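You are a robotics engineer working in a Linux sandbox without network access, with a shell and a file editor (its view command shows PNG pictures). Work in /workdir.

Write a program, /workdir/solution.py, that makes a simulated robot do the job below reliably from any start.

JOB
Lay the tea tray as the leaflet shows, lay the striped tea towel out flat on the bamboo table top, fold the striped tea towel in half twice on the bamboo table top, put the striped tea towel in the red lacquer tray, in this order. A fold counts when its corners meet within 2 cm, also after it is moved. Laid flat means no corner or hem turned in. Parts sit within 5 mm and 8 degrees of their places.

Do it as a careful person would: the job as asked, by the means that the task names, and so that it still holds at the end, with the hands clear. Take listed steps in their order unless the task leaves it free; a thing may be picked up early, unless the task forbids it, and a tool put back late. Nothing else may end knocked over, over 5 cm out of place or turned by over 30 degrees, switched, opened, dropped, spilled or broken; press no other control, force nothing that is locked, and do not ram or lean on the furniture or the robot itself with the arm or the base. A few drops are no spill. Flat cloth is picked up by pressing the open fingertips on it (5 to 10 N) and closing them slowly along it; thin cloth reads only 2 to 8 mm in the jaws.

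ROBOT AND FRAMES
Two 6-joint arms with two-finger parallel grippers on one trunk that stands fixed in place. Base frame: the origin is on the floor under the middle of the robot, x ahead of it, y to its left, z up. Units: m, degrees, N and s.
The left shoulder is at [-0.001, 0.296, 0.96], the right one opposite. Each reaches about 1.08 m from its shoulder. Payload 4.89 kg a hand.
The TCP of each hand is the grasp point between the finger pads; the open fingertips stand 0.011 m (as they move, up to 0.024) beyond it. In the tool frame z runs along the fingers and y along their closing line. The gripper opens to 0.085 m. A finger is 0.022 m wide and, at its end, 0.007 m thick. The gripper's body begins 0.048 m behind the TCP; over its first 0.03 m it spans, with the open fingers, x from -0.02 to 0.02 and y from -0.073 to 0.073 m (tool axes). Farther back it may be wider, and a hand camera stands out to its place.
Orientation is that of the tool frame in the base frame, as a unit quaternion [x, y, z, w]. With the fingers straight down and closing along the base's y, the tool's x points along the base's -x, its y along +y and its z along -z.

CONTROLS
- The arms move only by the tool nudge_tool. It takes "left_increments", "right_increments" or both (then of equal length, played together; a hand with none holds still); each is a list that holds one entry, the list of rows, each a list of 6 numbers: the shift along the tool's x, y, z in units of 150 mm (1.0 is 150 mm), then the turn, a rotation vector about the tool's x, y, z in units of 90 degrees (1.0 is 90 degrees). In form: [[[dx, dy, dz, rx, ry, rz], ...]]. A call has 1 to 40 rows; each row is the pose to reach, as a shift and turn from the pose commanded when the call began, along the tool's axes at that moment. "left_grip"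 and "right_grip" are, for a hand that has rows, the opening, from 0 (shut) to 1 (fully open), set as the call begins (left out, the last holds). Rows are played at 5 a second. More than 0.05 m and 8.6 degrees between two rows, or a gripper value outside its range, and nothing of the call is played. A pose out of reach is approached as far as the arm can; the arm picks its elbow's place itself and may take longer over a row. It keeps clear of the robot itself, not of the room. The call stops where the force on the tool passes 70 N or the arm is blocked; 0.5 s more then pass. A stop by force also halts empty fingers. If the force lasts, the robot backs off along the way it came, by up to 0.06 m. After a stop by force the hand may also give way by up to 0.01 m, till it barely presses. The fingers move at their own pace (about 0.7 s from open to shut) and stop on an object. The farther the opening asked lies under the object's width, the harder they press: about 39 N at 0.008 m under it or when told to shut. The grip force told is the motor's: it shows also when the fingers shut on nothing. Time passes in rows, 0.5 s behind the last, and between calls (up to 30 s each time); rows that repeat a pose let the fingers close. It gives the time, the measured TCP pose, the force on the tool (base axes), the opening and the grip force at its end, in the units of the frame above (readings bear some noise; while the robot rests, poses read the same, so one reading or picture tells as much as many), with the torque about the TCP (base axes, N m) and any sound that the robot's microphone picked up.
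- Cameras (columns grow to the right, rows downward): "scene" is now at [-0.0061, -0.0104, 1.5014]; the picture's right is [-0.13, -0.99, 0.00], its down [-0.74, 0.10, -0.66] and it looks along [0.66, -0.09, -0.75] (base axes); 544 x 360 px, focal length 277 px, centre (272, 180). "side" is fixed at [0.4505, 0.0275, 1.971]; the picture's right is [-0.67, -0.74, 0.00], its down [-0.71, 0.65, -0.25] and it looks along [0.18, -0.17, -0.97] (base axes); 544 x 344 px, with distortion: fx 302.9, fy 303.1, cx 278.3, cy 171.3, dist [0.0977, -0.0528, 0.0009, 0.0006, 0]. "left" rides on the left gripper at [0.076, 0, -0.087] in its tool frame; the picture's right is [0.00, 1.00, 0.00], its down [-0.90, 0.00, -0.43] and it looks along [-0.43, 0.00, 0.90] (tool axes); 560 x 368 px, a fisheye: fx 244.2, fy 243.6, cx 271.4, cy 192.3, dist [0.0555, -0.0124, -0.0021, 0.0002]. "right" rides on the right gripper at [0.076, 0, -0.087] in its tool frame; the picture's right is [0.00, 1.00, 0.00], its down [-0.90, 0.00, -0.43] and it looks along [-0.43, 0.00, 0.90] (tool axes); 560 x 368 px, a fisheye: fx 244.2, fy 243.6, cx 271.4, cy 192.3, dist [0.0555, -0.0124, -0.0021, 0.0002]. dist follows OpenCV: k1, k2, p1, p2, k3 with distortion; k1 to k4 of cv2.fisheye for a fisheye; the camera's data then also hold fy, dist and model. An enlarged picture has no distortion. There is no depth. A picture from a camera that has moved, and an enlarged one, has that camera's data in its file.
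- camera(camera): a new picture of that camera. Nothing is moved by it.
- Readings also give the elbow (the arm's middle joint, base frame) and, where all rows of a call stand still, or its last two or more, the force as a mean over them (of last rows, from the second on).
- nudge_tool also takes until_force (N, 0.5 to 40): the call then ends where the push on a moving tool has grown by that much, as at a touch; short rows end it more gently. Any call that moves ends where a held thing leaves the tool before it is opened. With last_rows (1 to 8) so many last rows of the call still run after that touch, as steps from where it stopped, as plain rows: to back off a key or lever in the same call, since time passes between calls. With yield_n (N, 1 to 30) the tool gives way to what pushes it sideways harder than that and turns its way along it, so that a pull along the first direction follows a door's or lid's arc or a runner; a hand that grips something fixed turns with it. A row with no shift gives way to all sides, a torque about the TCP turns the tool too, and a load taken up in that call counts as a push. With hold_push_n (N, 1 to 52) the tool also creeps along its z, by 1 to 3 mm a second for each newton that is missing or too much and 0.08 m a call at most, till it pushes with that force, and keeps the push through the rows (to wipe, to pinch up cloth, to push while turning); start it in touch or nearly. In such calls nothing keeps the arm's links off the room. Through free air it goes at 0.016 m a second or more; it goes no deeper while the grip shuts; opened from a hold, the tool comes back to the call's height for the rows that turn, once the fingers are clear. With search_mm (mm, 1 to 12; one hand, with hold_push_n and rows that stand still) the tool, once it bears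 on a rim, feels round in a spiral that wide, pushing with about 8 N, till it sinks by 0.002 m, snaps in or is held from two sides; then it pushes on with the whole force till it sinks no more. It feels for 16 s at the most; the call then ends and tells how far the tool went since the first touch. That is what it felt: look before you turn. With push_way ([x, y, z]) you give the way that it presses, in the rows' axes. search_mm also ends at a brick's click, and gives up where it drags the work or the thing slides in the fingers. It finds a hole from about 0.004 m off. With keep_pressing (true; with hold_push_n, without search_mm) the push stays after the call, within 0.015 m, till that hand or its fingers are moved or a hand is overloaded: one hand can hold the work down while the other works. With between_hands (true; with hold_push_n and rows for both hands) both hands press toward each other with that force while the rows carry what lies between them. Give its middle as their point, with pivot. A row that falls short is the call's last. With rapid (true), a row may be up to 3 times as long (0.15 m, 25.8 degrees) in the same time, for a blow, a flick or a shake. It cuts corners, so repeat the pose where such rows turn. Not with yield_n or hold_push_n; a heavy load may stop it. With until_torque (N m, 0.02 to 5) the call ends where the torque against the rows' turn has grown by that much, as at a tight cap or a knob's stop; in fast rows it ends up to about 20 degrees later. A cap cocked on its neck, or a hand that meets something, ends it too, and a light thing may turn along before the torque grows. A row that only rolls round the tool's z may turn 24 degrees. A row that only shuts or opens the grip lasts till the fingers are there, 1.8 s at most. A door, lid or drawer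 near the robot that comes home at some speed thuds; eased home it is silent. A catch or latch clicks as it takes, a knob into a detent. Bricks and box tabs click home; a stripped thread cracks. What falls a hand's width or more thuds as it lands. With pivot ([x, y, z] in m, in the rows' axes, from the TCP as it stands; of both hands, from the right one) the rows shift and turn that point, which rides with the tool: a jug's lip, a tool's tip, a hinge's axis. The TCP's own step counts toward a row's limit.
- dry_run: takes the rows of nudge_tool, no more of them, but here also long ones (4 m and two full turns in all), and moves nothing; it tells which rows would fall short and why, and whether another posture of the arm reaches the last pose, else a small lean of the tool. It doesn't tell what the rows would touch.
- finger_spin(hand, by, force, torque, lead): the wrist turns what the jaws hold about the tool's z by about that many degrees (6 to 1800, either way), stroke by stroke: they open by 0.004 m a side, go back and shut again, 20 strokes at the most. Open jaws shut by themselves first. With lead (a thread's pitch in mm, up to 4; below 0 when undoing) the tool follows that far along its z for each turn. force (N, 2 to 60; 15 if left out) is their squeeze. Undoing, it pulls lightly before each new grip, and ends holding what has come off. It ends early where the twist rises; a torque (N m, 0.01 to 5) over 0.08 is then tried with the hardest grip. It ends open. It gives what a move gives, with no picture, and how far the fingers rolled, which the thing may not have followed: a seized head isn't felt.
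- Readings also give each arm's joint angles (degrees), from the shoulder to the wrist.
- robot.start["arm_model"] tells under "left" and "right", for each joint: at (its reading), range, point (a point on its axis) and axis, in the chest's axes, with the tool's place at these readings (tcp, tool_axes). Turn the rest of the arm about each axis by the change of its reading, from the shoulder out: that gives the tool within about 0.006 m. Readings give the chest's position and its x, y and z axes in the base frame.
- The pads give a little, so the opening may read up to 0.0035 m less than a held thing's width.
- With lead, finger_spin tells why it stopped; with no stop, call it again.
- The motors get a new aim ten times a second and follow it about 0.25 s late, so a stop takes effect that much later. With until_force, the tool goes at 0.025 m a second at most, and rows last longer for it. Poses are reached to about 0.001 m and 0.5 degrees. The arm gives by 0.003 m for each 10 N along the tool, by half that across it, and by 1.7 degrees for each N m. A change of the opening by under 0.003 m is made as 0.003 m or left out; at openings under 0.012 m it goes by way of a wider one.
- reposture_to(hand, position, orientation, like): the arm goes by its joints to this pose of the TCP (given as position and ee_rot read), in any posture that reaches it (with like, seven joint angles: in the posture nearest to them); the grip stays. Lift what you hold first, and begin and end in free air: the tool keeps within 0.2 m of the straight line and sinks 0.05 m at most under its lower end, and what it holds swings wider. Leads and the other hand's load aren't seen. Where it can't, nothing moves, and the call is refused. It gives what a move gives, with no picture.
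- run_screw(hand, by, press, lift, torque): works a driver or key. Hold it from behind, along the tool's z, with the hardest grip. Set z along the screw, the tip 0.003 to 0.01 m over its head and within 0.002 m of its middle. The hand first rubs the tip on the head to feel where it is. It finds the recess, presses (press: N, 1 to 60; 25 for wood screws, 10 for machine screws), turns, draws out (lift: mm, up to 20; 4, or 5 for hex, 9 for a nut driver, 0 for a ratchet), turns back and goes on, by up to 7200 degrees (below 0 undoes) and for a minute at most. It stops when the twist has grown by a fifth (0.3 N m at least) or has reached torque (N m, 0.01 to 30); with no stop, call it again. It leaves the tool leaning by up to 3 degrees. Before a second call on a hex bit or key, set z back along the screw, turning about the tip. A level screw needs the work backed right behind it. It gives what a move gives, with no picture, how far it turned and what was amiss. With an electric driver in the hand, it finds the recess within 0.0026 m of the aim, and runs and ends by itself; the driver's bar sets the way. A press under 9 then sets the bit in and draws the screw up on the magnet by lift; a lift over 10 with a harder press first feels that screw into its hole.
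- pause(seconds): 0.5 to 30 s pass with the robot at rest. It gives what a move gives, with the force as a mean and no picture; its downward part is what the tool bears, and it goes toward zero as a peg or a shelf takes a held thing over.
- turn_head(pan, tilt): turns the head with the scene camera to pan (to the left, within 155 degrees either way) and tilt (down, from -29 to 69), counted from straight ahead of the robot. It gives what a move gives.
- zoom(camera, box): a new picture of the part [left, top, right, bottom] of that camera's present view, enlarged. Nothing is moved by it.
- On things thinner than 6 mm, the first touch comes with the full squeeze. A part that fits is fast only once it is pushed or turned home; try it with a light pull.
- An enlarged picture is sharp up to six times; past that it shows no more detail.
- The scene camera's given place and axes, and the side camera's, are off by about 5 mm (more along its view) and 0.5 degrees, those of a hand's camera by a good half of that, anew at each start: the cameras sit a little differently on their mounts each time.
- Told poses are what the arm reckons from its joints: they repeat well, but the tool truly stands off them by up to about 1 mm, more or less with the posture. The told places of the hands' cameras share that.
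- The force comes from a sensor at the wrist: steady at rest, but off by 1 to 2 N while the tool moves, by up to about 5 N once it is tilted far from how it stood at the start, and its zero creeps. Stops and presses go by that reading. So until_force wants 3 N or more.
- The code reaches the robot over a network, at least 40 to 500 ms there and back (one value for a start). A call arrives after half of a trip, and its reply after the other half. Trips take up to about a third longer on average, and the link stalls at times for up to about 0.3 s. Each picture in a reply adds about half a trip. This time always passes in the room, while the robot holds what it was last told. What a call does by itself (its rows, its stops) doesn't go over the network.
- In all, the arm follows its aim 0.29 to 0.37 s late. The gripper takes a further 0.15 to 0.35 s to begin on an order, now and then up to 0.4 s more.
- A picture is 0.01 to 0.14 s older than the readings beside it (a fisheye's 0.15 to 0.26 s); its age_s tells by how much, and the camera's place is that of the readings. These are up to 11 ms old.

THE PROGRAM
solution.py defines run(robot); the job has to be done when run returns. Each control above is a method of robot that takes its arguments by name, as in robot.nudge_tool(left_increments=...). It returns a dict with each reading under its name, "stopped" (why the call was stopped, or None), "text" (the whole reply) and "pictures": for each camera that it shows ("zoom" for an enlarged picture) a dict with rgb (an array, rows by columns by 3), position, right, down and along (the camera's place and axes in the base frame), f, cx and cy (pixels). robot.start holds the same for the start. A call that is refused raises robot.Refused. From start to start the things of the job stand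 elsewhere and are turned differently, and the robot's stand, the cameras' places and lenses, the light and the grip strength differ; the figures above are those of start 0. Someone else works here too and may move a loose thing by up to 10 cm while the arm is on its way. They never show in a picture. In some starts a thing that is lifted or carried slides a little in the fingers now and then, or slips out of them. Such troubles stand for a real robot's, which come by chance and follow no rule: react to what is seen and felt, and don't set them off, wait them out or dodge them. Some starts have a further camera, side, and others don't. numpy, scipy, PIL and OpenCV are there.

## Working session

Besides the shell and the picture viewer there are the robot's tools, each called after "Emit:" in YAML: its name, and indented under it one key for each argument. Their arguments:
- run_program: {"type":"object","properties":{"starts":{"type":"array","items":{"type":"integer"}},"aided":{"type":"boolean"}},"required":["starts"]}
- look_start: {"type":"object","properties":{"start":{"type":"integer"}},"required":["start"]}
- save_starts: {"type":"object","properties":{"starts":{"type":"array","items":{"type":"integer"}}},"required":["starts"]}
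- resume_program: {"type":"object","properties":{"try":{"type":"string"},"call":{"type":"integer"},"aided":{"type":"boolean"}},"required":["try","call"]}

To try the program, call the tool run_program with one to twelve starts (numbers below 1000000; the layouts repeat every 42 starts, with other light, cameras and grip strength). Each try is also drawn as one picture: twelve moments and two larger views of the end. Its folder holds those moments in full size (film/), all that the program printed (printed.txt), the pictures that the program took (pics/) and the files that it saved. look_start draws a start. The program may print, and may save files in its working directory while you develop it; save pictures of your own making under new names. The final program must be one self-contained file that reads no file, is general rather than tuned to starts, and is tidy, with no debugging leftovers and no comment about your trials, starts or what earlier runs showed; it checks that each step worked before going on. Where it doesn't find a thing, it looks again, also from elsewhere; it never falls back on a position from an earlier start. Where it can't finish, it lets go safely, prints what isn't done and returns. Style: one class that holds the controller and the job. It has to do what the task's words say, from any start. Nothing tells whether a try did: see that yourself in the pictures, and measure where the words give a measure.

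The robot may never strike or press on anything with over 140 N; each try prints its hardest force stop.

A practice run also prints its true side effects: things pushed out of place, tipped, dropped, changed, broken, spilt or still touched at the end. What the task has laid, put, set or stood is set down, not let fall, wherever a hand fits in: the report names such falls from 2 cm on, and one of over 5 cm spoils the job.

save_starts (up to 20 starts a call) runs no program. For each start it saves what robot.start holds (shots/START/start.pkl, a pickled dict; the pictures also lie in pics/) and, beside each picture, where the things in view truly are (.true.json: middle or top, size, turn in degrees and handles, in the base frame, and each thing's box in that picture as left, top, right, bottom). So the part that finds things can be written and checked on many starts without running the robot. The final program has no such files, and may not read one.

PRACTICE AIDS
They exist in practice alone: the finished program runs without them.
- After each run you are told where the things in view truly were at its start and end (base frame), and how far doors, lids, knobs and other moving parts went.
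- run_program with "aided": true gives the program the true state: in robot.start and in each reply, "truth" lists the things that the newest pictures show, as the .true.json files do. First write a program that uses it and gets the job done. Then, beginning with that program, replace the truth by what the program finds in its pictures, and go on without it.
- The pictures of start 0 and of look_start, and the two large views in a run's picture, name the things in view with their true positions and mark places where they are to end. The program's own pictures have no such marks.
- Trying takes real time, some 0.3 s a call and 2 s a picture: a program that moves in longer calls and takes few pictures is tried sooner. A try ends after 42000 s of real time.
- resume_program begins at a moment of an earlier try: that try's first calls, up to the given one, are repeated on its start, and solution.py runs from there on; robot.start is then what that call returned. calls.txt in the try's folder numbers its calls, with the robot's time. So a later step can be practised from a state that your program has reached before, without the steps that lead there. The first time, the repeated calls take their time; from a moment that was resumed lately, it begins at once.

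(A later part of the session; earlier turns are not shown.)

```bash
cd /workdir; cat src/00_head.py src/10_geom.py src/40_ctrl.py
```

```text
"""Lay the tea tray, then spread the tea towel, fold it twice and put it in the red tray."""
import contextlib

import cv2
import numpy as np
from scipy import ndimage, optimize
from scipy.spatial.transform import Rotation

X, Y, Z = np.eye(3)
HANDS = ("left", "right")
OTHER = {"left": "right", "right": "left"}
SIDE = {"left": 1, "right": -1}
OPEN = 0.085
JOINT_MARGINS = np.array([(3, -3), (3, -3), (18, -5.5), (3, -3), (3, -3), (3, -3)])
TABLE = 0.74
LINK_RADII = np.array([0.07, 0.063, 0.055, 0.05])
WALL_MARGIN = 0.012
# The wrist has to stay ahead of this x or above this z, or it meets the trunk.
TRUNK = (0.25, 0.865)
SHOULDER_ROOM = 0.35
# A colour channel is overexposed above this value.
GLARE = 245

# The tea set. The tray's axes: x along its length toward the cups, y to the left of that.
TRAY_HALF, TRAY_TOP, RECESS_FLOOR = np.array([0.1125, 0.07]), 0.023, 0.018
RECESSES = np.array([(-0.0565, 0.0), (0.0495, -0.026), (0.018, 0.0335), (0.0805, 0.0335)])
RECESS_RADII = (0.0268, 0.0165, 0.0165, 0.0165)
# ring: radius and height of the edge that a part is measured by; grip: width and height of the place
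# where it is held; low: how far down on it the fingers come; play: the room it has in its seat.
PARTS = {
    "teapot": {"radius": 0.033, "height": 0.055, "ring": (0.0204, 0.055), "grip": (0.066, 0.030),
               "low": 0.013, "play": 0.004},
    "lid": {"radius": 0.0245, "height": 0.028, "ring": (0.0248, 0.007), "grip": (0.0146, 0.025),
            "low": 0.015, "play": 0.002},
    "cup": {"radius": 0.025, "height": 0.033, "ring": (0.0252, 0.033), "grip": (0.049, 0.032),
            "low": 0.013, "play": 0.003},
}
# Spout and handle as chains of balls: distance from the pot's axis, height, radius.
SPOUT = np.array([(32, 24, 6.5), (47, 30, 5.2), (56, 50, 3.5)]) / 1000
HANDLE = np.array([(-30, 41, 3.7), (-46, 44, 3.7), (-54, 39, 3.7), (-55, 28, 3.7),
                   (-50, 21, 3.7), (-33, 18, 3.7)]) / 1000
LID_SEAT = 0.048
# The leaflet's order: each part with its recess and its height over the table.
PLACES = (("teapot", 0, RECESS_FLOOR), ("lid", 0, RECESS_FLOOR + LID_SEAT),
          ("cup", 1, RECESS_FLOOR), ("cup", 2, RECESS_FLOOR), ("cup", 3, RECESS_FLOOR))
MAP_STEP = 0.0025
TRAVEL = TABLE + 0.15
GRIP_PLAY = 0.015
HOVER = 0.016
LEFT_REST = np.array([0.5, 0.25, 1.05, 0, 0, 0])

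# The towel: length and width, and the openings that pinch it up and that start a fold.
TOWEL = np.array([0.355, 0.298])
HALVED, QUARTERED = TOWEL / (2, 1), TOWEL / 2
PINCH, CREASE = 0.042, 0.035
# How far an end juts over the table's edge; heading and lean of the fingers that take it; their yaw once it is turned.
JUT, SCOOP, TURNED = 0.025, {"left": (-86, 40), "right": (87, 45)}, {"left": -5, "right": -163}
# The way of a finger under that end: how far inside the corner, how high over the table, how open the jaws are.
SCOOPING = ((-0.005, 0, 1), (-0.005, -0.033, 1), (0.023, -0.033, 1), (0.023, -0.006, 1),
            (0.021, -0.004, 0.7), (0.02, -0.002, 0.42), (0.019, 0.001, 0.2), (0.019, 0.005, 0))
# The way of an end that is turned over: its share of the towel's length, its height, its share of the roll,
# how far each hand gives way to the other and how much more it leans, since a taut or twisted hem throws a pleat.
PAGE = ((0.06, 0.045, 0.1, 0.002, 12), (0.3, 0.1, 0.4, 0.004, 25), (0.5, 0.115, 0.55, 0.005, 27),
        (0.7, 0.09, 0.7, 0.004, 25), (0.95, 0.025, 0.95, 0.003, 5), (1, 0, 1, 0.001, 0))
# Fingertips that turn the towel on the table have to turn this much farther than it.
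SLIP = 1.1
# The folded towel, drawn by a corner, swings about a point this far behind the fingers.
TRAILING = 0.125
# How far to the right each hand goes while it lays the towel down alone.
STREAK = {"left": 0.15, "right": 0.29}
VIEW_STEP = 0.0015
# After so many seconds the towel isn't begun anew.
PATIENCE = 3600
RED_TRAY, RED_FLOOR, RED_RIM = np.array([0.245, 0.215]), 0.004, 0.018
# The stages of the way along which cloth is laid out, and the fingers' lean at its end.
LAYING, BRUSH = np.array([0, 0.1, 0.25, 0.45, 0.65, 0.85, 1]), 35


def vec(*parts):
    return np.hstack(parts).astype(float)


def norm(v):
    return np.linalg.norm(v, axis=-1)


def unit(v):
    return np.asarray(v, float) / max(norm(v), 1e-9)


def heading(v):
    return np.degrees(np.arctan2(v[1], v[0]))


def towards(degrees):
    return np.stack([np.cos(np.radians(degrees)), np.sin(np.radians(degrees))], -1)


def wrap(degrees, period=360.0):
    return (degrees + period / 2) % period - period / 2


def rot(axis, degrees):
    return cv2.Rodrigues(unit(axis) * np.radians(degrees))[0]


def rotvec(R):
    return Rotation.from_matrix(R).as_rotvec()


def pose(position, yaw=0.0, lean=(0.0, 0.0)):
    """A hand's pose: TCP, turn about the vertical, and the level way (degrees) the fingertips swing."""
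    return vec(position, yaw, lean)


def above(p, height):
    return p + vec(height * Z, 0, 0, 0)


def axes(p):
    """The tool's axes at a pose."""
    swing = cv2.Rodrigues(np.radians([p[5], -p[4], 0.0]))[0]
    return swing @ rot(Z, p[3]) @ np.diag([-1.0, 1.0, -1.0])


def pose_of(position, R):
    lean = unit(R[:2, 2]) * np.degrees(np.arccos(np.clip(-R[2, 2], -1, 1)))
    turn = axes(pose(position, 0.0, lean)).T @ R
    return pose(position, -heading(turn[:2, 0]), lean)


def arm_chain(model, chest):
    """The moving joints of an arm, in the base frame."""
    keep = [i for i, a in enumerate(model["axis"]) if norm(a) > 0.5]
    return {"keep": keep, "at": np.array(model["at"])[keep], "range": np.array(model["range"])[keep],
            "point": np.array(model["point"])[keep] + chest, "axis": [unit(model["axis"][i]) for i in keep],
            "tcp": np.array(model["tcp"]) + chest, "axes": np.array(model["tool_axes"]).T}


def forward(arm, joints):
    """TCP, tool axes, joint points and joint axes of an arm."""
    R, t, points, ways = np.eye(3), np.zeros(3), [], []
    for p, a, angle in zip(arm["point"], arm["axis"], np.radians(joints - arm["at"])):
        points.append(R @ p + t)
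        ways.append(R @ a)
        turn = cv2.Rodrigues(a * angle)[0]
        t, R = t + R @ (p - turn @ p), R @ turn
    return R @ arm["tcp"] + t, R @ arm["axes"], np.array(points), np.array(ways)


def inverse(arm, p, joints):
    """Joint angles for a pose, well inside their ranges and near the given ones, or None."""
    R, (low, high) = axes(p), (arm["range"] + JOINT_MARGINS).T
    for _ in range(30):
        tcp, now, points, ways = forward(arm, joints)
        error = vec(p[:3] - tcp, 0.3 * cv2.Rodrigues(R @ now.T)[0].ravel())
        if norm(error) < 5e-4:
            return joints
        J = np.vstack([np.cross(ways, tcp - points).T, 0.3 * ways.T])
        step = np.degrees(np.linalg.solve(J.T @ J + 1e-4 * np.eye(6), J.T @ error))
        joints = np.clip(joints + step * min(1, 30 / np.abs(step).max()), low, high)
    return None


def fingertip(opening):
    """How far the fingertips stand beyond the TCP."""
    return np.sqrt(0.055 ** 2 - (opening / 2 - 0.006) ** 2) - 0.030


def tip_pose(spot, yaw, lean, opening):
    """The pose at which the fingertips have their lowest edge at a spot."""
    p = pose(spot, yaw, lean)
    R = axes(p)
    p[:3] += np.abs(R[2, :2]) @ (0.011, opening / 2 + 0.007) * Z - fingertip(opening) * R[:, 2]
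    return p


def laying_track(end, way, length, drag):
    """Fingertip places that lay hanging cloth out behind them, so that its hem trails from the first touch."""
    height = np.array([1.02, 0.95, 0.83, 0.62, 0.36, 0.1, 0]) * length
    return end + np.outer((LAYING - 1) * (length + drag), way) + np.outer(height, Z)


def trailing_track(start, goal, last):
    """Fingertip places that draw the folded towel by its near left corner over a rim, to arrive with a heading;
    and how far the towel has swung round at each of them."""
    way = vec(towards(last), 0)
    knots = [start, start + (0.03, 0.055, 0.01), np.maximum(goal - 0.24 * way, start + (0.03, 0.075, 0.027)),
             goal - 0.07 * way + 0.022 * Z, goal]
    spots = np.vstack([np.linspace(a, b, 7)[1:] for a, b in zip(knots, knots[1:])])
    axle, swings = start[:2] + TRAILING * towards(-40), []
    for spot in spots[:, :2]:
        axle = spot + TRAILING * unit(axle - spot)
        swings.append(wrap(heading(axle - spot) + 40))
    return spots, swings


def finger_sections(opening):
    """Cross-sections (z, half width, inner y, outer y) of a finger, from its tip back."""
    tip, y = fingertip(opening), opening / 2
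    return [(tip, 0.011, y, y + 0.007), (tip - 0.037, 0.0135, y, y + 0.017),
            (tip - 0.05, 0.018, y, y + 0.03), (-0.078, 0.02, 0.035, 0.073)]


def hand_hull(opening):
    """Points on the outside of the gripper and its camera, in the tool's axes."""
    sections = np.array(finger_sections(opening))
    sections = np.vstack([np.linspace(a, b, 4) for a, b in zip(sections, sections[1:])])
    fingers = [(a * x, side * y, z) for z, x, *ys in sections for y in ys for a in (-1, 0, 1) for side in (-1, 1)]
    body = [(*0.04 * towards(a), z) for a in range(0, 360, 45) for z in (-0.08, -0.12)]
    camera = [(0.076 + x, y, -0.095 + z) for x in (-0.02, 0.03) for y in (-0.025, 0, 0.025) for z in (-0.025, 0.02)]
    return np.array(fingers + body + camera)


def arm_balls(arm, joints):
    """The forearm and the wrist as balls: rows of x, y, z and radius."""
    tcp, R, points, _ = forward(arm, joints)
    chain = [*points[2:5], tcp - 0.242 * R[:, 2], tcp - 0.12 * R[:, 2]]
    balls = np.vstack([np.linspace(a + 0.02 * unit(a - b), b, 10) for a, b in zip(chain, chain[1:])])
    return np.c_[balls, np.full(len(balls), 0.05)]


class TeaJob:
    """The controller and the job. A step that can't be done raises RuntimeError."""

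    def __init__(self, robot):
        self.robot = robot
        self.first = self.now = robot.start
        chest = np.array(robot.start["chest position"])
        self.arm = {h: arm_chain(robot.start["arm_model"][h], chest) for h in HANDS}
        self.mount = {h: np.zeros(6) for h in HANDS}
        self.wall = None
        self.front = None
        self.back = None
        self.tray = None
        self.seated = {}
        self.red_tray = None
        self.lane = None

    # ---------------------------------------------------------------- moving

    def call(self, name, **arguments):
        reply = getattr(self.robot, name)(**arguments)
        if "left_position" in reply:
            self.now = reply
        return reply

    def frame(self, hand):
        return np.array(self.now[hand + "_position"]), Rotation.from_quat(self.now[hand + "_ee_rot"]).as_matrix()

    def at(self, hand):
        return pose_of(*self.frame(hand))

    def tip(self, hand):
        tcp, R = self.frame(hand)
        return tcp + fingertip(self.opening(hand)) * R[:, 2]

    def opening(self, hand):
        return self.now[hand + "_gripper_width"]

    def joints(self, hand):
        return np.array(self.now[hand + "_joint angles"])[self.arm[hand]["keep"]]

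    def posture(self, hand, p):
        """The joint angles at a pose; None if it is out of reach."""
        arm = self.arm[hand]
        seed = arm["at"].copy()
        seed[-1] += np.sign(arm["axis"][-1][2]) * (p[3] - pose_of(arm["tcp"], arm["axes"])[3])
        return inverse(arm, p, seed)

    def gap_between(self, poses):
        """How far the two arms stay from each other at their poses."""
        a, b = (np.vstack([arm_balls(self.arm[h], self.posture(h, p)),
                           np.pad(p[:3] + hand_hull(PINCH) @ axes(p).T, ((0, 0), (0, 1)))]) for h, p in poses.items())
        return (norm(a[:, None, :3] - b[:, :3]) - a[:, 3:] - b[:, 3]).min()

    def wall_room(self, hand, p, opening=OPEN):
        """How far arm and hand stay from the wall at a pose; None if it is out of reach."""
        arm, joints = self.arm[hand], self.posture(hand, p)
        if joints is None:
            return None
        if self.wall is None:
            return np.inf
        points = forward(arm, joints)[2]
        if (points[4, ::2] < TRUNK).all() or norm(points[4] - self.arm[OTHER[hand]]["point"][0]) < SHOULDER_ROOM:
            return None
        return min((points[2:, 1] - LINK_RADII).min(), (p[:3] + hand_hull(opening) @ axes(p).T)[:, 1].min()) - self.wall

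    def possible(self, hand, p, opening=OPEN, margin=WALL_MARGIN):
        room = self.wall_room(hand, p, opening)
        return room is not None and room >= margin

    def leaned(self, hand, spot, yaw=0.0, lean=(0.0, 0.0), opening=OPEN):
        """A pose with the fingertips at a spot, leaning as little more as reach and wall require."""
        outward = unit(spot[:2] - self.arm[hand]["point"][0][:2])
        more = [d * way for d in range(5, 61, 5) for way in (outward, -Y[:2], unit(outward - Y[:2]), -outward)]
        for extra in [np.zeros(2)] + more:
            p = tip_pose(spot, yaw, lean + extra, opening)
            if self.possible(hand, p, opening):
                return p
        raise RuntimeError(f"the {hand} hand can't reach {np.round(spot, 2)}")

    def move(self, paths, speed=0.22, turn=38.0, grip=None, hold=0, **options):
        """Leads one or both hands through lists of poses; tells why they were stopped, or None."""
        knots = {h: np.vstack([self.at(h), path]) for h, path in paths.items()}
        seconds = 1e-3
        for k in knots.values():
            d = np.diff(k, axis=0)
            swing = np.hypot(d[:, 3], norm(d[:, 4:])) + 0.3 * np.minimum(np.abs(d[:, 3]), norm(d[:, 4:]))
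            seconds = np.maximum(seconds, np.maximum(norm(d[:, :3]) / speed, swing / turn))
        times = vec(0, np.cumsum(seconds))
        count = int(np.ceil(times[-1] * 5))
        steps = np.ones(1) if times[-1] < 0.1 else vec(0.5, np.ones(count - 1), 0.5)
        moments = np.cumsum(vec(steps, np.zeros(hold))) / steps.sum() * times[-1]
        rows = {h: np.stack([np.interp(moments, times, c) for c in k.T], 1) for h, k in knots.items()}
        return self.play(rows, grip, **options)

    def play(self, rows, grip=None, **options):
        for hand, poses in rows.items():
            limit = min(0.002, (self.wall_room(hand, self.at(hand), self.opening(hand)) or 0) - 0.002)
            rooms = [self.wall_room(hand, p, self.opening(hand)) for p in poses[::-3]]
            if any(room is not None and room < limit for room in rooms):
                raise RuntimeError(f"the {hand} arm's way leads into the wall")
        count = len(next(iter(rows.values())))
        for part in np.array_split(np.arange(count), int(np.ceil(count / 40))):
            arguments = dict(options)
            for hand, poses in rows.items():
                tcp, R = self.frame(hand)
                arguments[hand + "_increments"] = [[
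                    vec((p[:3] - tcp) @ R / 0.15, rotvec(R.T @ axes(p)) / (np.pi / 2)).tolist() for p in poses[part]]]
                if grip is not None:
                    arguments[hand + "_grip"] = float(np.clip(grip / OPEN, 0, 1))
            stopped = self.call("nudge_tool", **arguments)["stopped"]
            if stopped:
                return stopped
            if not options and any(norm((self.at(h) - poses[part[-1]])[:3]) > 0.025 for h, poses in rows.items()):
                return "out of reach"
        return None

    def go(self, hand, *path, **how):
        return self.move({hand: path}, **how)

    def shifted(self, hand, by):
        return self.at(hand) + vec(by, 0, 0, 0)

    def set_grip(self, hands, opening, **how):
        return self.move({h: [self.at(h)] for h in hands}, grip=opening, **how)

    # ---------------------------------------------------------------- looking

    def look(self, hand, at=None, radius=None):
        """A picture from a hand's camera; with a point and a radius, an enlarged one of that spot."""
        tcp, R = self.frame(hand)
        if at is None:
            pic = self.call("camera", camera=hand)["pictures"][hand]
        else:
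            pic = self.call("zoom", camera=hand, box=self.zoom_box(hand, at, radius))["pictures"]["zoom"]
        pic = remounted(pic, self.mount[hand])
        ahead = [b for b in self.arm_blocks(OTHER[hand]) if ((b - pic["position"]) @ pic["along"]).min() > 0.02]
        pic["mask"] = unhidden(pic, [*(tcp + finger_blocks(self.opening(hand)) @ R.T), *ahead])
        pic["tone"] = toned(pic["rgb"], pic["mask"])
        return pic

    def arm_blocks(self, hand):
        tcp, R = self.frame(hand)
        hull = hand_hull(self.opening(hand))
        ball = [vec(np.cos(up) * towards(a), np.sin(up)) for a in range(0, 360, 45) for up in (-1, 0, 1)]
        return [*(tcp + finger_blocks(self.opening(hand)) @ R.T), tcp + hull[hull[:, 2] < -0.069] @ R.T,
                *(b[:3] + 1.1 * b[3] * np.array(ball) for b in arm_balls(self.arm[hand], self.joints(hand)))]

    def zoom_box(self, hand, at, radius):
        first, (tcp, R) = self.first, self.frame(hand)
        wide = first["pictures"][hand]
        spot = first[hand + "_position"] + Rotation.from_quat(first[hand + "_ee_rot"]).apply((at - tcp) @ R)
        size = np.array(wide["rgb"].shape[1::-1])
        half = np.clip(wide["f"] * np.arctan(radius / norm(spot - wide["position"])), 35, size[1] / 2)
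        middle = np.clip(project(wide, spot), half, size - half)
        return [int(v) for v in vec(middle - half, middle + half)]
```

```bash
cd /workdir; cat src/60_cloth.py | head -290
```

```text
    # ---------------------------------------------------------------- handling cloth

    def rest(self, hand):
        spot = vec(self.front + 0.05, self.wall + 0.54 + 0.35 * SIDE[hand], 1.0)
        if norm(self.tip(hand) - spot) > 0.03:
            self.travel({hand: self.leaned(hand, spot)})

    def look_down(self, centre, height, radius):
        """An enlarged picture of a spot on the table, from the right camera that high over it."""
        self.rest("left")
        spot = vec(centre[0] + 0.076 - 0.1 * height, centre[1], TABLE + height - 0.1)
        self.travel({"right": self.leaned("right", spot)}, TABLE + 0.11, grip=OPEN)
        return self.look("right", vec(centre, TABLE), radius)

    def survey(self):
        """The towel as it lies; if it isn't on the free strip, it is sought round about."""
        for x, y in ((0.2, 0.03), (0.25, 0.22), (0.3, -0.15), (0.1, 0.1)):
            centre = vec(self.front + x, self.lane + y)
            view = towel_view(self.look_down(centre, 0.47, 0.31), centre, 0.31, self.front, self.back)
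            if covered(view) > 0.08:
                return view
        raise RuntimeError("the towel was not found")

    def find_red_tray(self):
        """Finds the red tray, and the middle of the free strip between it and the tea tray."""
        for x, y in ((0.22, 0.68), (0.15, 0.66), (0.3, 0.68), (0.22, 0.6)):
            centre = vec(self.front + x, self.wall + y)
            found = find_red_tray(self.look_down(centre, 0.45, 0.31), centre)
            if found:
                middle, turn = self.red_tray = found
                self.lane = (self.tray[1] + TRAY_HALF[0] + middle[1] - np.abs(towards(90 - turn)) @ RED_TRAY / 2) / 2
                return found
        raise RuntimeError("the red tray was not found")

    def obstacles(self):
        """How high things stand that the fingers must keep off; beyond the table's edge they can't press."""
        points = map_points()
        rim = np.abs(depth_in(self.red_tray, points) - 0.003) < 0.003
        low = np.maximum(RED_RIM * rim, 0.004 * (points[..., 0] < self.front - 0.012))
        return widened(np.maximum(self.fixtures(), TABLE + low), 0.007)

    def pinch_pose(self, hand, spot, ridge, yaw=0.0, tilt=0.0, opening=PINCH, askew=0):
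        """The pose that pinches up a ridge with that heading, as near to a yaw and a tilt as can be, or None."""
        ground, yaw = self.obstacles(), yaw + wrap(ridge - yaw, 180)
        swept = np.vstack([hand_hull(width) for width in np.linspace(0, opening, 3)])
        changes = [(turn, more) for turn in range(-askew, askew + 1, 15) for more in range(-40, 41, 10)
                   if abs(tilt + more) < 46 and abs(yaw + turn) < 170]
        for turn, more in sorted(changes, key=lambda change: np.hypot(1.5 * change[0], change[1])):
            lean = towards(yaw + turn) * (tilt + more)
            place = spot + towards(ridge) * 0.012 * abs(turn) / 45 + 0.008 * unit(lean)
            p = tip_pose(vec(place, TABLE + 0.002), yaw + turn, lean, opening)
            hull = p[:3] + swept @ axes(p).T
            if (hull[:, 2] > map_height(ground, hull)).all() and self.possible(hand, above(p, 0.03), opening):
                return p
        return None

    def corner_pose(self, hand, tip, along, inward, yaw):
        """The pose that pinches a ridge along one hem of a corner, or else in some other way."""
        for ridge, across in ((along, inward), (inward, along)):
            p = self.pinch_pose(hand, tip + 0.018 * ridge + 0.03 * across, heading(ridge), yaw)
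            if p is not None:
                return p
        return self.end_pose(hand, tip, unit(along + inward), yaw)

    def end_pose(self, hand, tip, inward, yaw):
        """The pose that gathers up an end of the towel, whatever its shape."""
        return self.pinch_pose(hand, tip + 0.028 * inward, heading(inward), yaw, 10, askew=45)

    def can_take(self, poses):
        return all(p is not None for p in poses.values()) and self.gap_between(poses) > 0.015

    def hover(self, poses, opening):
        if any(p is None for p in poses.values()):
            raise RuntimeError("the towel lies where the fingers can't get at it")
        self.travel({h: above(p, 0.03) for h, p in poses.items()}, TABLE + 0.1, grip=opening)

    def press(self, poses, force, **how):
        self.move({h: [above(p, 0.002)] for h, p in poses.items()}, speed=0.05)
        self.set_grip(poses, None, hold=6, hold_push_n=force, **how)

    def lift_off(self, hands, by=0.05 * Z, speed=0.1):
        self.move({h: [self.in_reach(h, self.shifted(h, by))] for h in hands}, speed)

    def ease_off(self, hands):
        """Lifts fingertips that have pressed on cloth, slowly, so that it doesn't cling to them."""
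        self.lift_off(hands, 0.014 * Z, speed=0.007)
        self.lift_off(hands, 0.03 * Z)

    def let_go(self, hands):
        self.set_grip(hands, 0.05, hold=4)
        self.lift_off(hands)

    def pinch(self, poses, opening=PINCH):
        """Presses the open fingertips on the cloth and shuts them along it; a hand that gets none tries again."""
        self.hover(poses, opening)
        empty = poses
        for _ in range(2):
            self.press(empty, 8)
            self.set_grip(empty, 0, hold=5, hold_push_n=8)
            empty = {h: p for h, p in empty.items() if h not in self.holding()}
            if not empty:
                return
            self.move({h: [above(p, 0.012)] for h, p in empty.items()}, speed=0.05, hold=1)
            self.set_grip(empty, opening, hold=3)
        self.let_go(poses)
        raise RuntimeError("the fingers got no hold of the towel")

    def holding(self):
        return [h for h in HANDS if 0.0008 < self.opening(h) < 0.018]

    def carry(self, paths, speed=0.2, **how):
        stopped = self.move(paths, speed, **how)
        if set(paths) - set(self.holding()):
            raise RuntimeError("the towel has left the fingers")
        if stopped and "until_force" not in how:
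            raise RuntimeError(f"the towel was held up ({stopped})")

    def side_by_side(self, track, span, yaws):
        return {h: [self.leaned(h, spot + SIDE[h] * span / 2 * Y, yaws[h], opening=0) for spot in track] for h in HANDS}

    def hang_taut(self, spot, longest, yaws):
        """Lifts the towel between both hands and draws it taut; tells how far apart they then are."""
        apart = self.tip("left") - self.tip("right")
        span = np.clip(norm(apart), 0.14, longest) - 0.015
        halfway = (apart + span * Y) / 2
        bulge = pose((span * unit(halfway) - halfway) / 2)
        self.carry({h: [lifted, (lifted + end) / 2 + SIDE[h] * bulge, end]
                    for h, (end,) in self.side_by_side([spot], span, yaws).items()
                    for lifted in [self.shifted(h, 0.05 * Z)]}, hold=2)
        self.carry(self.side_by_side([spot], longest, yaws), speed=0.008 + (longest - span) / 25, until_force=3.5)
        return self.tip("left")[1] - self.tip("right")[1] - 0.005

    def put_towel_down(self):
        """Lays whatever hangs in the fingers in a streak on the free strip, and lets go."""
        hands = self.holding()
        if not hands:
            return
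        for hand in set(HANDS) - set(hands):
            self.let_go([hand])
            self.rest(hand)
        middle = np.mean([self.tip(h) for h in hands], axis=0)
        depth = min(0.26, 0.71 - self.front) if "left" in hands else 0.26
        streak = -vec(depth, STREAK[hands[0]] if len(hands) == 1 else 0, 0)
        end = vec(self.front + 0.11, self.lane + 0.56 * streak[1], TABLE + 0.015)
        track = laying_track(end, unit(streak), norm(streak), 0)
        lifted = [vec(spot[:2], TABLE + (0.48 if len(hands) == 1 else 0.35)) for spot in (middle, track[0])]
        self.move({h: [self.leaned(h, spot + (self.tip(h) - middle) * (1, 1, 0), self.at(h)[3], opening=0)
                       for spot in (*lifted, *track)] for h in hands}, speed=0.15)
        self.let_go(hands)

    def recover(self, trouble):
        """Frees the hands after a step has failed, and looks for the red tray unless the towel hides it."""
        print(f"Taking the towel anew: {trouble}.")
        self.put_towel_down()
        with contextlib.suppress(RuntimeError):
            self.find_red_tray()

    # ---------------------------------------------------------------- spreading the towel

    def spread_towel(self, lying):
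        """Looks at the towel and works on it, again and again till it lies flat; gives its corners."""
        done = [lying]
        for _ in range(30):
            view = self.survey()
            sheet = lies_as(view, TOWEL, 0.012, 0.035)
            gaps = np.zeros(4) if sheet is None else corner_gaps(view, sheet)
            curled = np.flatnonzero(gaps > (max(0.0088, 0.0005 * len(done)) if done[-1] == "stroked" else 0.0052))
            if sheet is not None and len(curled) == 0:
                return sheet
            try:
                if done[-1] == "doubled":
                    self.put_leaflet_back(view)
                if len(curled) and done[-1] != "stroked":
                    done.append("stroked")
                    for k in curled:
                        self.stroke_out(sheet, k, gaps[k])
                else:
                    done.append(self.open_further(view, done, turn_over=len(curled) > 0))
            except RuntimeError as trouble:
                done.append("shaken")
                self.recover(trouble)
        raise RuntimeError("the towel would not lie flat")

    def put_leaflet_back(self, view):
        """If the towel has dragged the leaflet into the free strip, pushes its foot back to where it stood."""
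        paper = view["points"][view["paper"] & (view["points"][..., 1] > self.lane - 0.13)]
        if paper[:, 0].min(initial=np.inf) > self.back - 0.025:
            return
        foot = paper[paper[:, 0].argmin()]
        start, end = (self.leaned("right", vec(x, foot[1] - 0.025, TABLE + 0.006), opening=0)
                      for x in (foot[0] - 0.03, self.back - 0.008))
        self.hover({"right": start}, 0)
        self.go("right", start, end, until_force=8)
        self.lift_off(["right"], 0.04 * (Z - X))

    def open_further(self, view, done, turn_over):
        """Takes the towel by the best hold that it offers and lays it anew; tells how it was laid.
        The edge that trailed last is the cleanest; taken by its near edge, the towel is drawn in face down."""
        drawn = done[-1] == "drawn"
        ends = edge_ends(view, -X if drawn or turn_over else X) if lies_open(view) else None
        whole = ends and norm(ends["left"][0] - ends["right"][0]) > TOWEL[1] - (0.05 if drawn else 0.025)
        if whole and drawn:
            self.lay_flat(self.take_edge(ends))
            return "flat"
        if whole and done[-5:].count("flat") < 2:
            yaws = self.take_edge(ends)
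        else:
            yaws = done[-1] == "doubled" and self.take_short_edge(view)
        if yaws:
            self.draw_over_edge(yaws)
            return "drawn"
        if done[-1] == "doubled":
            ends_free = covered(view) > 0.56 and done[-2] != "doubled"
        else:
            ends_free = (done[-1] in ("heaped", "drawn") or done[-4:] == 2 * ["shaken", "trailed"]
                         or extent(view) > (0.38 if done[-1] == "folded" else 0.34))
        if ends_free and self.take_ends(view, slant=(0, 0.15, -0.15)[done.count("doubled") % 3]):
            self.lay_doubled()
            return "doubled"
        trailed = done[-1] in ("doubled", "shaken")
        if trailed:
            self.take_outermost(view, 45 if done[-1] == "shaken" else 90 * (-1) ** len(done), 0.01)
        else:
            self.take_top_layer(view)
        self.put_towel_down()
        return "trailed" if trailed else "shaken"

    def take_outermost(self, view, way, inset):
        """Pinches the towel with one hand, as far out toward a heading as can be, that far inside its outline."""
        depth = VIEW_STEP * ndimage.distance_transform_edt(view["towel"])
        cloth = view["points"][depth > min(inset, 0.8 * depth.max())][:, :2]
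        for spot in cloth[np.argsort(-cloth @ towards(way))][::150]:
            hand = "left" if spot[1] > self.lane + (0.23 if spot[0] < self.front + 0.15 else 0.15) else "right"
            p = self.pinch_pose(hand, spot, way, askew=90)
            if p is not None:
                self.rest(OTHER[hand])
                self.pinch({hand: p})
                return hand
        raise RuntimeError("the towel lies where it can't be pinched")

    def take_top_layer(self, view):
        """Pinches one layer alone if it can, so that the folds fall open when it is lifted."""
        for way in (135, 45, -45) if covered(view) > 0.4 else (45, 135, -45):
            if self.holding():
                self.let_go(self.holding())
            hand = self.take_outermost(view, way, 0.035)
            self.lift_off([hand], 0.03 * Z)
            if hand in self.holding() and self.opening(hand) < 0.0028:
                return

    def take_ends(self, view, slant):
        """Pinches two ends of the towel that lie far apart, whatever its shape; tells whether it could.
        The slant favours one diagonal, so that a hem that was caught doubled hangs free the next time."""
        line, own = outline(view)
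        line = line[own & (line[:, 0] > self.front + 0.015)]
        if len(line) == 0:
            return False
        pairs = [{h: end_of(view, line, SIDE[h] * towards(way)) for h in HANDS} for way in range(30, 166, 15)]
        spans = np.array([ends["left"][0] - ends["right"][0] for ends in pairs])
        for k in np.argsort(slant * spans[:, 0] - norm(spans), kind="stable"):
            turn = wrap(heading(spans[k]) - 90)
            poses = {h: self.end_pose(h, *pairs[k][h], np.clip(turn - 75 * SIDE[h], -100, 100)) for h in HANDS}
            if abs(turn) < 95 and self.can_take(poses):
                self.pinch(poses)
                return True
        return False

    def lay_doubled(self):
        """Lays the towel down doubled along the line between the hands, so that a corner trails."""
        yaws, depth = {h: -90 * SIDE[h] for h in HANDS}, TOWEL.prod() / norm(TOWEL)
        track = laying_track(vec(self.front + 0.07, self.lane, TABLE + 0.015), -X, depth, 0.05)
        span = self.hang_taut(track[0] + (-0.08, 0.06, 0.07), norm(TOWEL) - 0.03, yaws)
        # A wide span passes left of the tea tray, and ends right of a red tray that stands near the edge.
        back = np.interp(self.red_tray[0][0] - self.front, (0.22, 0.26), (2, 1))
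        aside = max(span / 2 - 0.16, 0) * (1 - back * LAYING ** 2)
        self.carry(self.side_by_side(track + np.outer(aside, Y), span, yaws), speed=0.15)
        self.let_go(HANDS)

    def take_short_edge(self, view):
        """Pinches a corner and the far end of its short edge; gives the yaws that square it up, or None."""
        for hand, tip, along, inward, end in short_edges(view):
            turn = wrap(-90 * SIDE[hand] - heading(along))
            yaws = {h: np.clip(-45 * SIDE[h] - turn, -70, 70) for h in HANDS}
            poses = {hand: self.corner_pose(hand, tip, inward, along, yaws[hand]),
                     OTHER[hand]: self.end_pose(OTHER[hand], *end, yaws[OTHER[hand]])}
            if abs(turn) < 110 and self.can_take(poses):
                self.pinch(poses)
                return {h: np.clip(p[3] + turn, -140, 140) for h, p in poses.items()}
        return None
```

```bash
cd /workdir; cat src/60_cloth.py | sed -n 290,520p; cat src/90_run.py
```

```text
        return None

    def take_edge(self, ends):
        """Pinches both corners of an edge; gives the hands' yaws that square it up."""
        poses = {h: self.corner_pose(h, *end, -89 * SIDE[h]) for h, end in ends.items()}
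        self.pinch(poses)
        return {h: poses[h][3] + wrap(-90 * SIDE[h] - heading(end[1])) for h, end in ends.items()}

    def draw_over_edge(self, yaws):
        """Lets the towel hang in front of the table and draws it in over the edge, which smooths it."""
        edge = vec(self.front, self.lane, TABLE)
        span = self.hang_taut(edge + (0.1, 0, 0.37), TOWEL[1] - 0.03, yaws)
        track = edge + [(-0.05, 0, 0.36), (-0.05, 0, 0.15), (0.06, 0, 0.04), (0.2, 0, 0.025), (0.345, 0, 0.015)]
        self.carry(self.side_by_side(track, span, yaws), speed=0.15)
        self.let_go(HANDS)

    def lay_flat(self, yaws):
        """Lays the towel out toward the robot, lets the held hem unroll over the table's edge and slides it in."""
        edge = vec(self.front, self.lane, TABLE)
        track = [*laying_track(edge + (0.04, 0, 0.02), -X, 0.3, 0.04), edge + (-0.008, 0, 0.018)]
        span = self.hang_taut(edge + (0.25, 0, 0.36), TOWEL[1] - 0.03, yaws)
        self.carry(self.side_by_side([track[0] + 0.03 * Z], span, yaws), speed=0.12, hold=3)
        self.carry(self.side_by_side(track, span, yaws), speed=0.15, hold=1)
        self.let_go(HANDS)
        poses = {h: self.leaned(h, edge + (0.34, 0.11 * SIDE[h], 0.001), -60 * SIDE[h], opening=0) - pose(0.09 * X)
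                 for h in HANDS}
        self.hover(poses, 0)
        self.press(poses, 5)
        room = min(0.08, self.back - self.front - 0.318)
        self.move({h: [self.shifted(h, room * X)] for h in HANDS}, speed=0.05, hold=2, hold_push_n=5)
        self.ease_off(HANDS)

    def stroke_out(self, sheet, k, gap):
        """Strokes a curled corner outward with the shut fingertips, while the other hand holds the towel down."""
        hand, other = HANDS if k > 1 else HANDS[::-1]
        outward = unit(unit(sheet[k] - sheet[k - 1]) + unit(sheet[k] - sheet[k - 3]))
        corner = self.leaned(hand, vec(sheet[k], TABLE + 0.0045), wrap(heading(outward) + 90, 180), opening=0)
        start, end = (corner - pose(vec(inside * outward, 0)) for inside in (0.022 + 2 * gap, 0.006))
        pin = self.leaned(other, vec(sheet[k - 2] + 0.06 * outward, TABLE + 0.001), -60 * SIDE[other], opening=0)
        self.hover({hand: start, other: pin}, 0)
        self.press({other: pin}, 7, keep_pressing=True)
        self.go(hand, start, speed=0.04, hold=2)
        self.go(hand, end, speed=0.02, hold=1)
        self.set_grip([hand], None, hold=6, hold_push_n=6)
        self.ease_off(HANDS)

    # ---------------------------------------------------------------- folding the towel

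    def first_fold(self, sheet):
        """Pinches the towel at both ends of its middle line and lifts it till the halves hang together.
        They are drawn in over the table's edge, behind fingertips that lean like a brush."""
        ends = {"left": sheet[2:].mean(0) + (0.003, 0), "right": sheet[:2].mean(0) + (0.0025, 0)}
        ridge = unit(ends["left"] - ends["right"])
        self.pinch({h: self.pinch_pose(h, ends[h] - 0.02 * SIDE[h] * ridge, heading(ridge), -90 * SIDE[h], 0, CREASE)
                    for h in HANDS}, CREASE)
        span, edge = norm(self.tip("left") - self.tip("right")) - 0.001, vec(self.front, self.lane, TABLE)
        track = ((0.18, 0.19, 0), (-0.06, 0.2, 0), (-0.06, 0.08, 0), (0.04, 0.035, 10), (0.12, 0.02, 25), (0.2, 0.006, BRUSH))
        paths = {h: [self.leaned(h, edge + (x, SIDE[h] * span / 2, z), -90 * SIDE[h], -lean * X[:2], 0)
                     for x, z, lean in track] for h in HANDS}
        self.carry({h: path[:2] for h, path in paths.items()}, speed=0.12, hold=3)
        self.carry({h: path[2:] for h, path in paths.items()}, speed=0.1)
        self.slip_off(HANDS, 0.03 * (Z + X))
        return self.folded(HALVED)

    def slide(self, spot, yaw, track):
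        """Presses the open left fingertips on the towel at a spot, and leads them through places and turns."""
        track = np.vstack([vec(spot, 0), track])
        for tilt in (0, 10, 20):
            path = [tip_pose(vec(x, y, TABLE + 0.005), yaw + turn, tilt * towards(yaw + turn), OPEN)
                    for x, y, turn in track]
            if all(self.possible("left", above(p, 0.03)) for p in path):
                break
        self.rest("right")
        self.hover({"left": path[0]}, OPEN)
        self.press({"left": path[0]}, 9)
        sunk = self.at("left")[2] - path[0][2]
        self.go("left", *(above(p, sunk) for p in path[1:]), speed=0.05, turn=25, hold=1, hold_push_n=9)
        self.ease_off(["left"])

    def turn_to_edge(self, sheet, size, sense, side):
        """Gives the folded towel a quarter turn, and slides it till its near end juts over the table's edge.
        Yields its corners when it lies so; if that end is missed, it is slid there anew."""
        turn = SLIP * (90 + 90 * sense - heading(sheet[2:].sum(0) - sheet[:2].sum(0)))
        lengths = norm(sheet[[2, 3]] - sheet[[1, 0]])[::-sense, None]
        track = ((0.16, self.lane, 0.33), (0.18, self.lane, 0.67), (0.17, side, 1))
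        self.slide(sheet.mean(0), -25 - 45 * sense, [(self.front + x, y, share * turn) for x, y, share in track])
        sheet = self.folded(size, slack=0.03)
        for tolerance in (0.005, 0.007, 0.009, 0.009):
            end, turn = sheet[[0, 3]].mean(0), 90 - heading(sheet[3] - sheet[0])
            self.slide(end + 0.07 * towards(-turn), -turn, [(self.front + 0.069 - JUT, side, turn)])
            sheet = self.jutting(size, lengths)
            if np.abs(sheet[[0, 3], 0] + JUT - self.front).max() < tolerance:
                yield sheet
                sheet = self.jutting(size, lengths)
        raise RuntimeError("the towel's end could not be taken at the table's edge")

    def jutting(self, size, lengths):
        """The towel's corners at the table's edge. The near ones droop, so they are reckoned from the far ones."""
        sheet = self.folded(size, slack=0.04, blunt=0.04)
        sheet[[0, 3]] = sheet[[1, 2]] + lengths * unit(sheet[0] + sheet[3] - sheet[1] - sheet[2])
        return sheet

    def scoop_poses(self, hand, widest, side, best, leaning, lower=-1):
        """The poses that lead the lower finger down beside a jutting corner, under it, and up with it."""
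        for lean, way in [(leaning - less, best - SIDE[hand] * off) for less in (0, 5) for off in range(0, 19, 2)]:
            # A hand that has to lean over the table keeps its knuckle above it.
            poses, deepest = [], -0.01 if abs(way) > 92 else -np.inf
            for inside, height, share in SCOOPING:
                spot, opening = vec(self.front, side - inside * SIDE[hand], TABLE + max(height, deepest)), share * widest
                p = pose(spot, way + 90 * lower, lean * towards(way))
                p = p - pose(axes(p) @ (0, lower * opening / 2, fingertip(opening)))
                hull = p[:3] + hand_hull(opening) @ axes(p).T
                lowest = hull[hull[:, 2] < TABLE + 0.003]
                poses.append(p + pose((self.front - 0.002 - lowest[:, 0].max()) * X))
            if all(self.possible(hand, p, PINCH) for p in [above(poses[0], 0.06), *poses]):
                return poses
        raise RuntimeError(f"the {hand} hand can't reach under the towel's end")

    def scoop(self, corners, widest):
        """Takes jutting corners by their faces, and tells whether it got them all."""
        poses = {h: self.scoop_poses(h, widest, *how) for h, how in corners.items()}
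        self.travel({h: way[0] for h, way in poses.items()}, TABLE + 0.1, grip=widest)
        for stage, (_, _, share) in enumerate(SCOOPING[1:], 1):
            step = {h: [way[stage]] for h, way in poses.items()}
            # Cloth that settles between the closing fingers may stop a move once.
            if all(self.move(step, 0.05, grip=share * widest, hold=1 if share else 3) for _ in range(2)):
                raise RuntimeError("a hand was stopped at the table's edge")
        if set(poses) <= set(self.holding()):
            return True
        self.move({h: [way[3], way[0]] for h, way in poses.items()}, 0.03, grip=widest)
        return False

    def second_fold(self, sheet):
        """Takes one end of the towel by its corners and turns it over like a page."""
        for sheet in self.turn_to_edge(sheet, HALVED[::-1], -1, self.lane + 0.04):
            corners = {"left": sheet[3] - (0, 0.003), "right": sheet[0]}
            if self.scoop({h: (corner[1], *SCOOP[h]) for h, corner in corners.items()}, 0.066):
                break
        half, paths = (self.tip("left")[1] - self.tip("right")[1]) / 2 - 0.001, {}
        for hand, (way, lean) in SCOOP.items():
            start = self.tip(hand) - 0.003 * SIDE[hand] * Y
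            end = vec(sheet[1:3].mean(0) + SIDE[hand] * half * unit(sheet[2] - sheet[1]), TABLE + 0.006)
            end[:2] += corners[hand][0] - start[0] + 0.0025, 0.002
            held, last = vec(way - 90, lean * towards(way)), vec(TURNED[hand], 0, -BRUSH * SIDE[hand])
            paths[hand] = [self.leaned(hand, start + share * (end - start) + (0, -SIDE[hand] * slack, height), yaw, lean, 0)
                           for share, height, rolled, slack, flatter in PAGE
                           for yaw, *lean in [held + rolled * (last - held) - flatter * SIDE[hand] * Z]]
        self.carry(paths, speed=0.1, hold=1)
        self.set_grip(HANDS, 0.02, hold=4)
        self.move({h: [self.shifted(h, (0, 0.032 * SIDE[h], 0.008))] for h in HANDS}, speed=0.05)
        return self.folded(QUARTERED[::-1])

    def slip_off(self, hands, by):
        """Opens the fingers just enough to leave a fold lying, and draws them away."""
        self.move({h: [self.shifted(h, 0.007 * Z)] for h in hands}, speed=0.01, grip=0.022, hold=4)
        self.lift_off(hands, by, speed=0.06)

    def folded(self, size, **tolerances):
        sheet = lies_as(self.survey(), size, **tolerances)
        if sheet is None:
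            raise RuntimeError("the fold came out uneven")
        return sheet

    def put_in_tray(self, sheet):
        """Takes the folded towel where its corners meet and draws it low over the rim, so that it never hangs.
        It trails like a cart, and so comes square in the tray at the end of a pull along the diagonal."""
        for sheet in self.turn_to_edge(sheet, QUARTERED, 1, self.lane):
            self.find_red_tray()
            self.rest("right")
            if self.scoop({"left": (sheet[3, 1], -45, 40, 1)}, OPEN):
                break
        middle, turn = self.red_tray
        yaw, goal = self.at("left")[3], vec(middle, TABLE) + rot(Z, turn) @ (0.05, 0.068, 0.013)
        spots, swings = min((trailing_track(self.tip("left"), goal, turn + way) for way in range(38, 58, 2)),
                            key=lambda track: abs(track[1][-1] - turn + 87))
        path = [self.leaned("left", spot, yaw + swing, BRUSH * towards(yaw + swing - 90), 0)
                for spot, swing in zip(spots, swings)]
        self.carry({"left": path}, speed=0.06, turn=25, hold=1)
        self.slip_off(["left"], vec(0.025 * towards(turn + 45), 0.035))
        self.settle_in_tray()

    def settle_in_tray(self):
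        """Sees that the towel lies folded within the tray, and slides it to the middle if it hangs over the rim."""
        for _ in range(3):
            middle = self.red_tray[0]
            pic = self.look_down(middle - (0, 0.08), 0.45, 0.25)
            view = towel_view(pic, middle, 0.2, self.front, height=RED_FLOOR + 0.004)
            sheet = lies_as(view, QUARTERED[::-1], blunt=(0.013, 0.013, 0.0085, 0.013), over=(0.007, 0.012))
            if sheet is None:
                break
            middle, turn = self.red_tray = find_red_tray(pic, middle) or self.find_red_tray()
            if depth_in(self.red_tray, sheet).min() > -0.003:
                return
            spin = turn + 90 - heading(sheet[2:].sum(0) - sheet[:2].sum(0))
            self.slide(sheet.mean(0), 0, [vec(middle + 0.008 * unit(middle - sheet.mean(0)), spin)])
        raise RuntimeError("the towel came to lie untidily in the tray")

    # ---------------------------------------------------------------- the job

    def put_towel_away(self):
        self.find_red_tray()
        for lying in ["heaped"] + 9 * ["folded"]:
            try:
                return self.put_in_tray(self.second_fold(self.first_fold(self.spread_towel(lying))))
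            except RuntimeError as trouble:
                self.recover(trouble)
            if self.now["time_s"] > PATIENCE:
                break
        raise RuntimeError("the towel would not stay neatly folded")

    def work(self):
        """Does the steps in their order; where one can't be finished, lets go and says what isn't done."""
        steps = (("finding the table and the tea tray", self.find_workplace, self.put_part_down),
                 ("laying the tea tray", self.lay_tea_tray, self.put_part_down),
                 ("spreading and folding the towel into the red tray", self.put_towel_away, self.put_towel_down),
                 ("seeing that the tea tray is still laid", self.lay_tea_tray, self.put_part_down))
        troubles = (RuntimeError, self.robot.Refused)
        for number, (_, step, let_go) in enumerate(steps):
            try:
                step()
            except troubles as trouble:
                print(f"Stopped, as {trouble}. Not done: {'; '.join(name for name, _, _ in steps[number:])}.")
                with contextlib.suppress(*troubles):
                    let_go()
                break
        for hand in HANDS if self.tray is not None else ():
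            with contextlib.suppress(*troubles):
                self.rest(hand)


def run(robot):
    TeaJob(robot).work()
```

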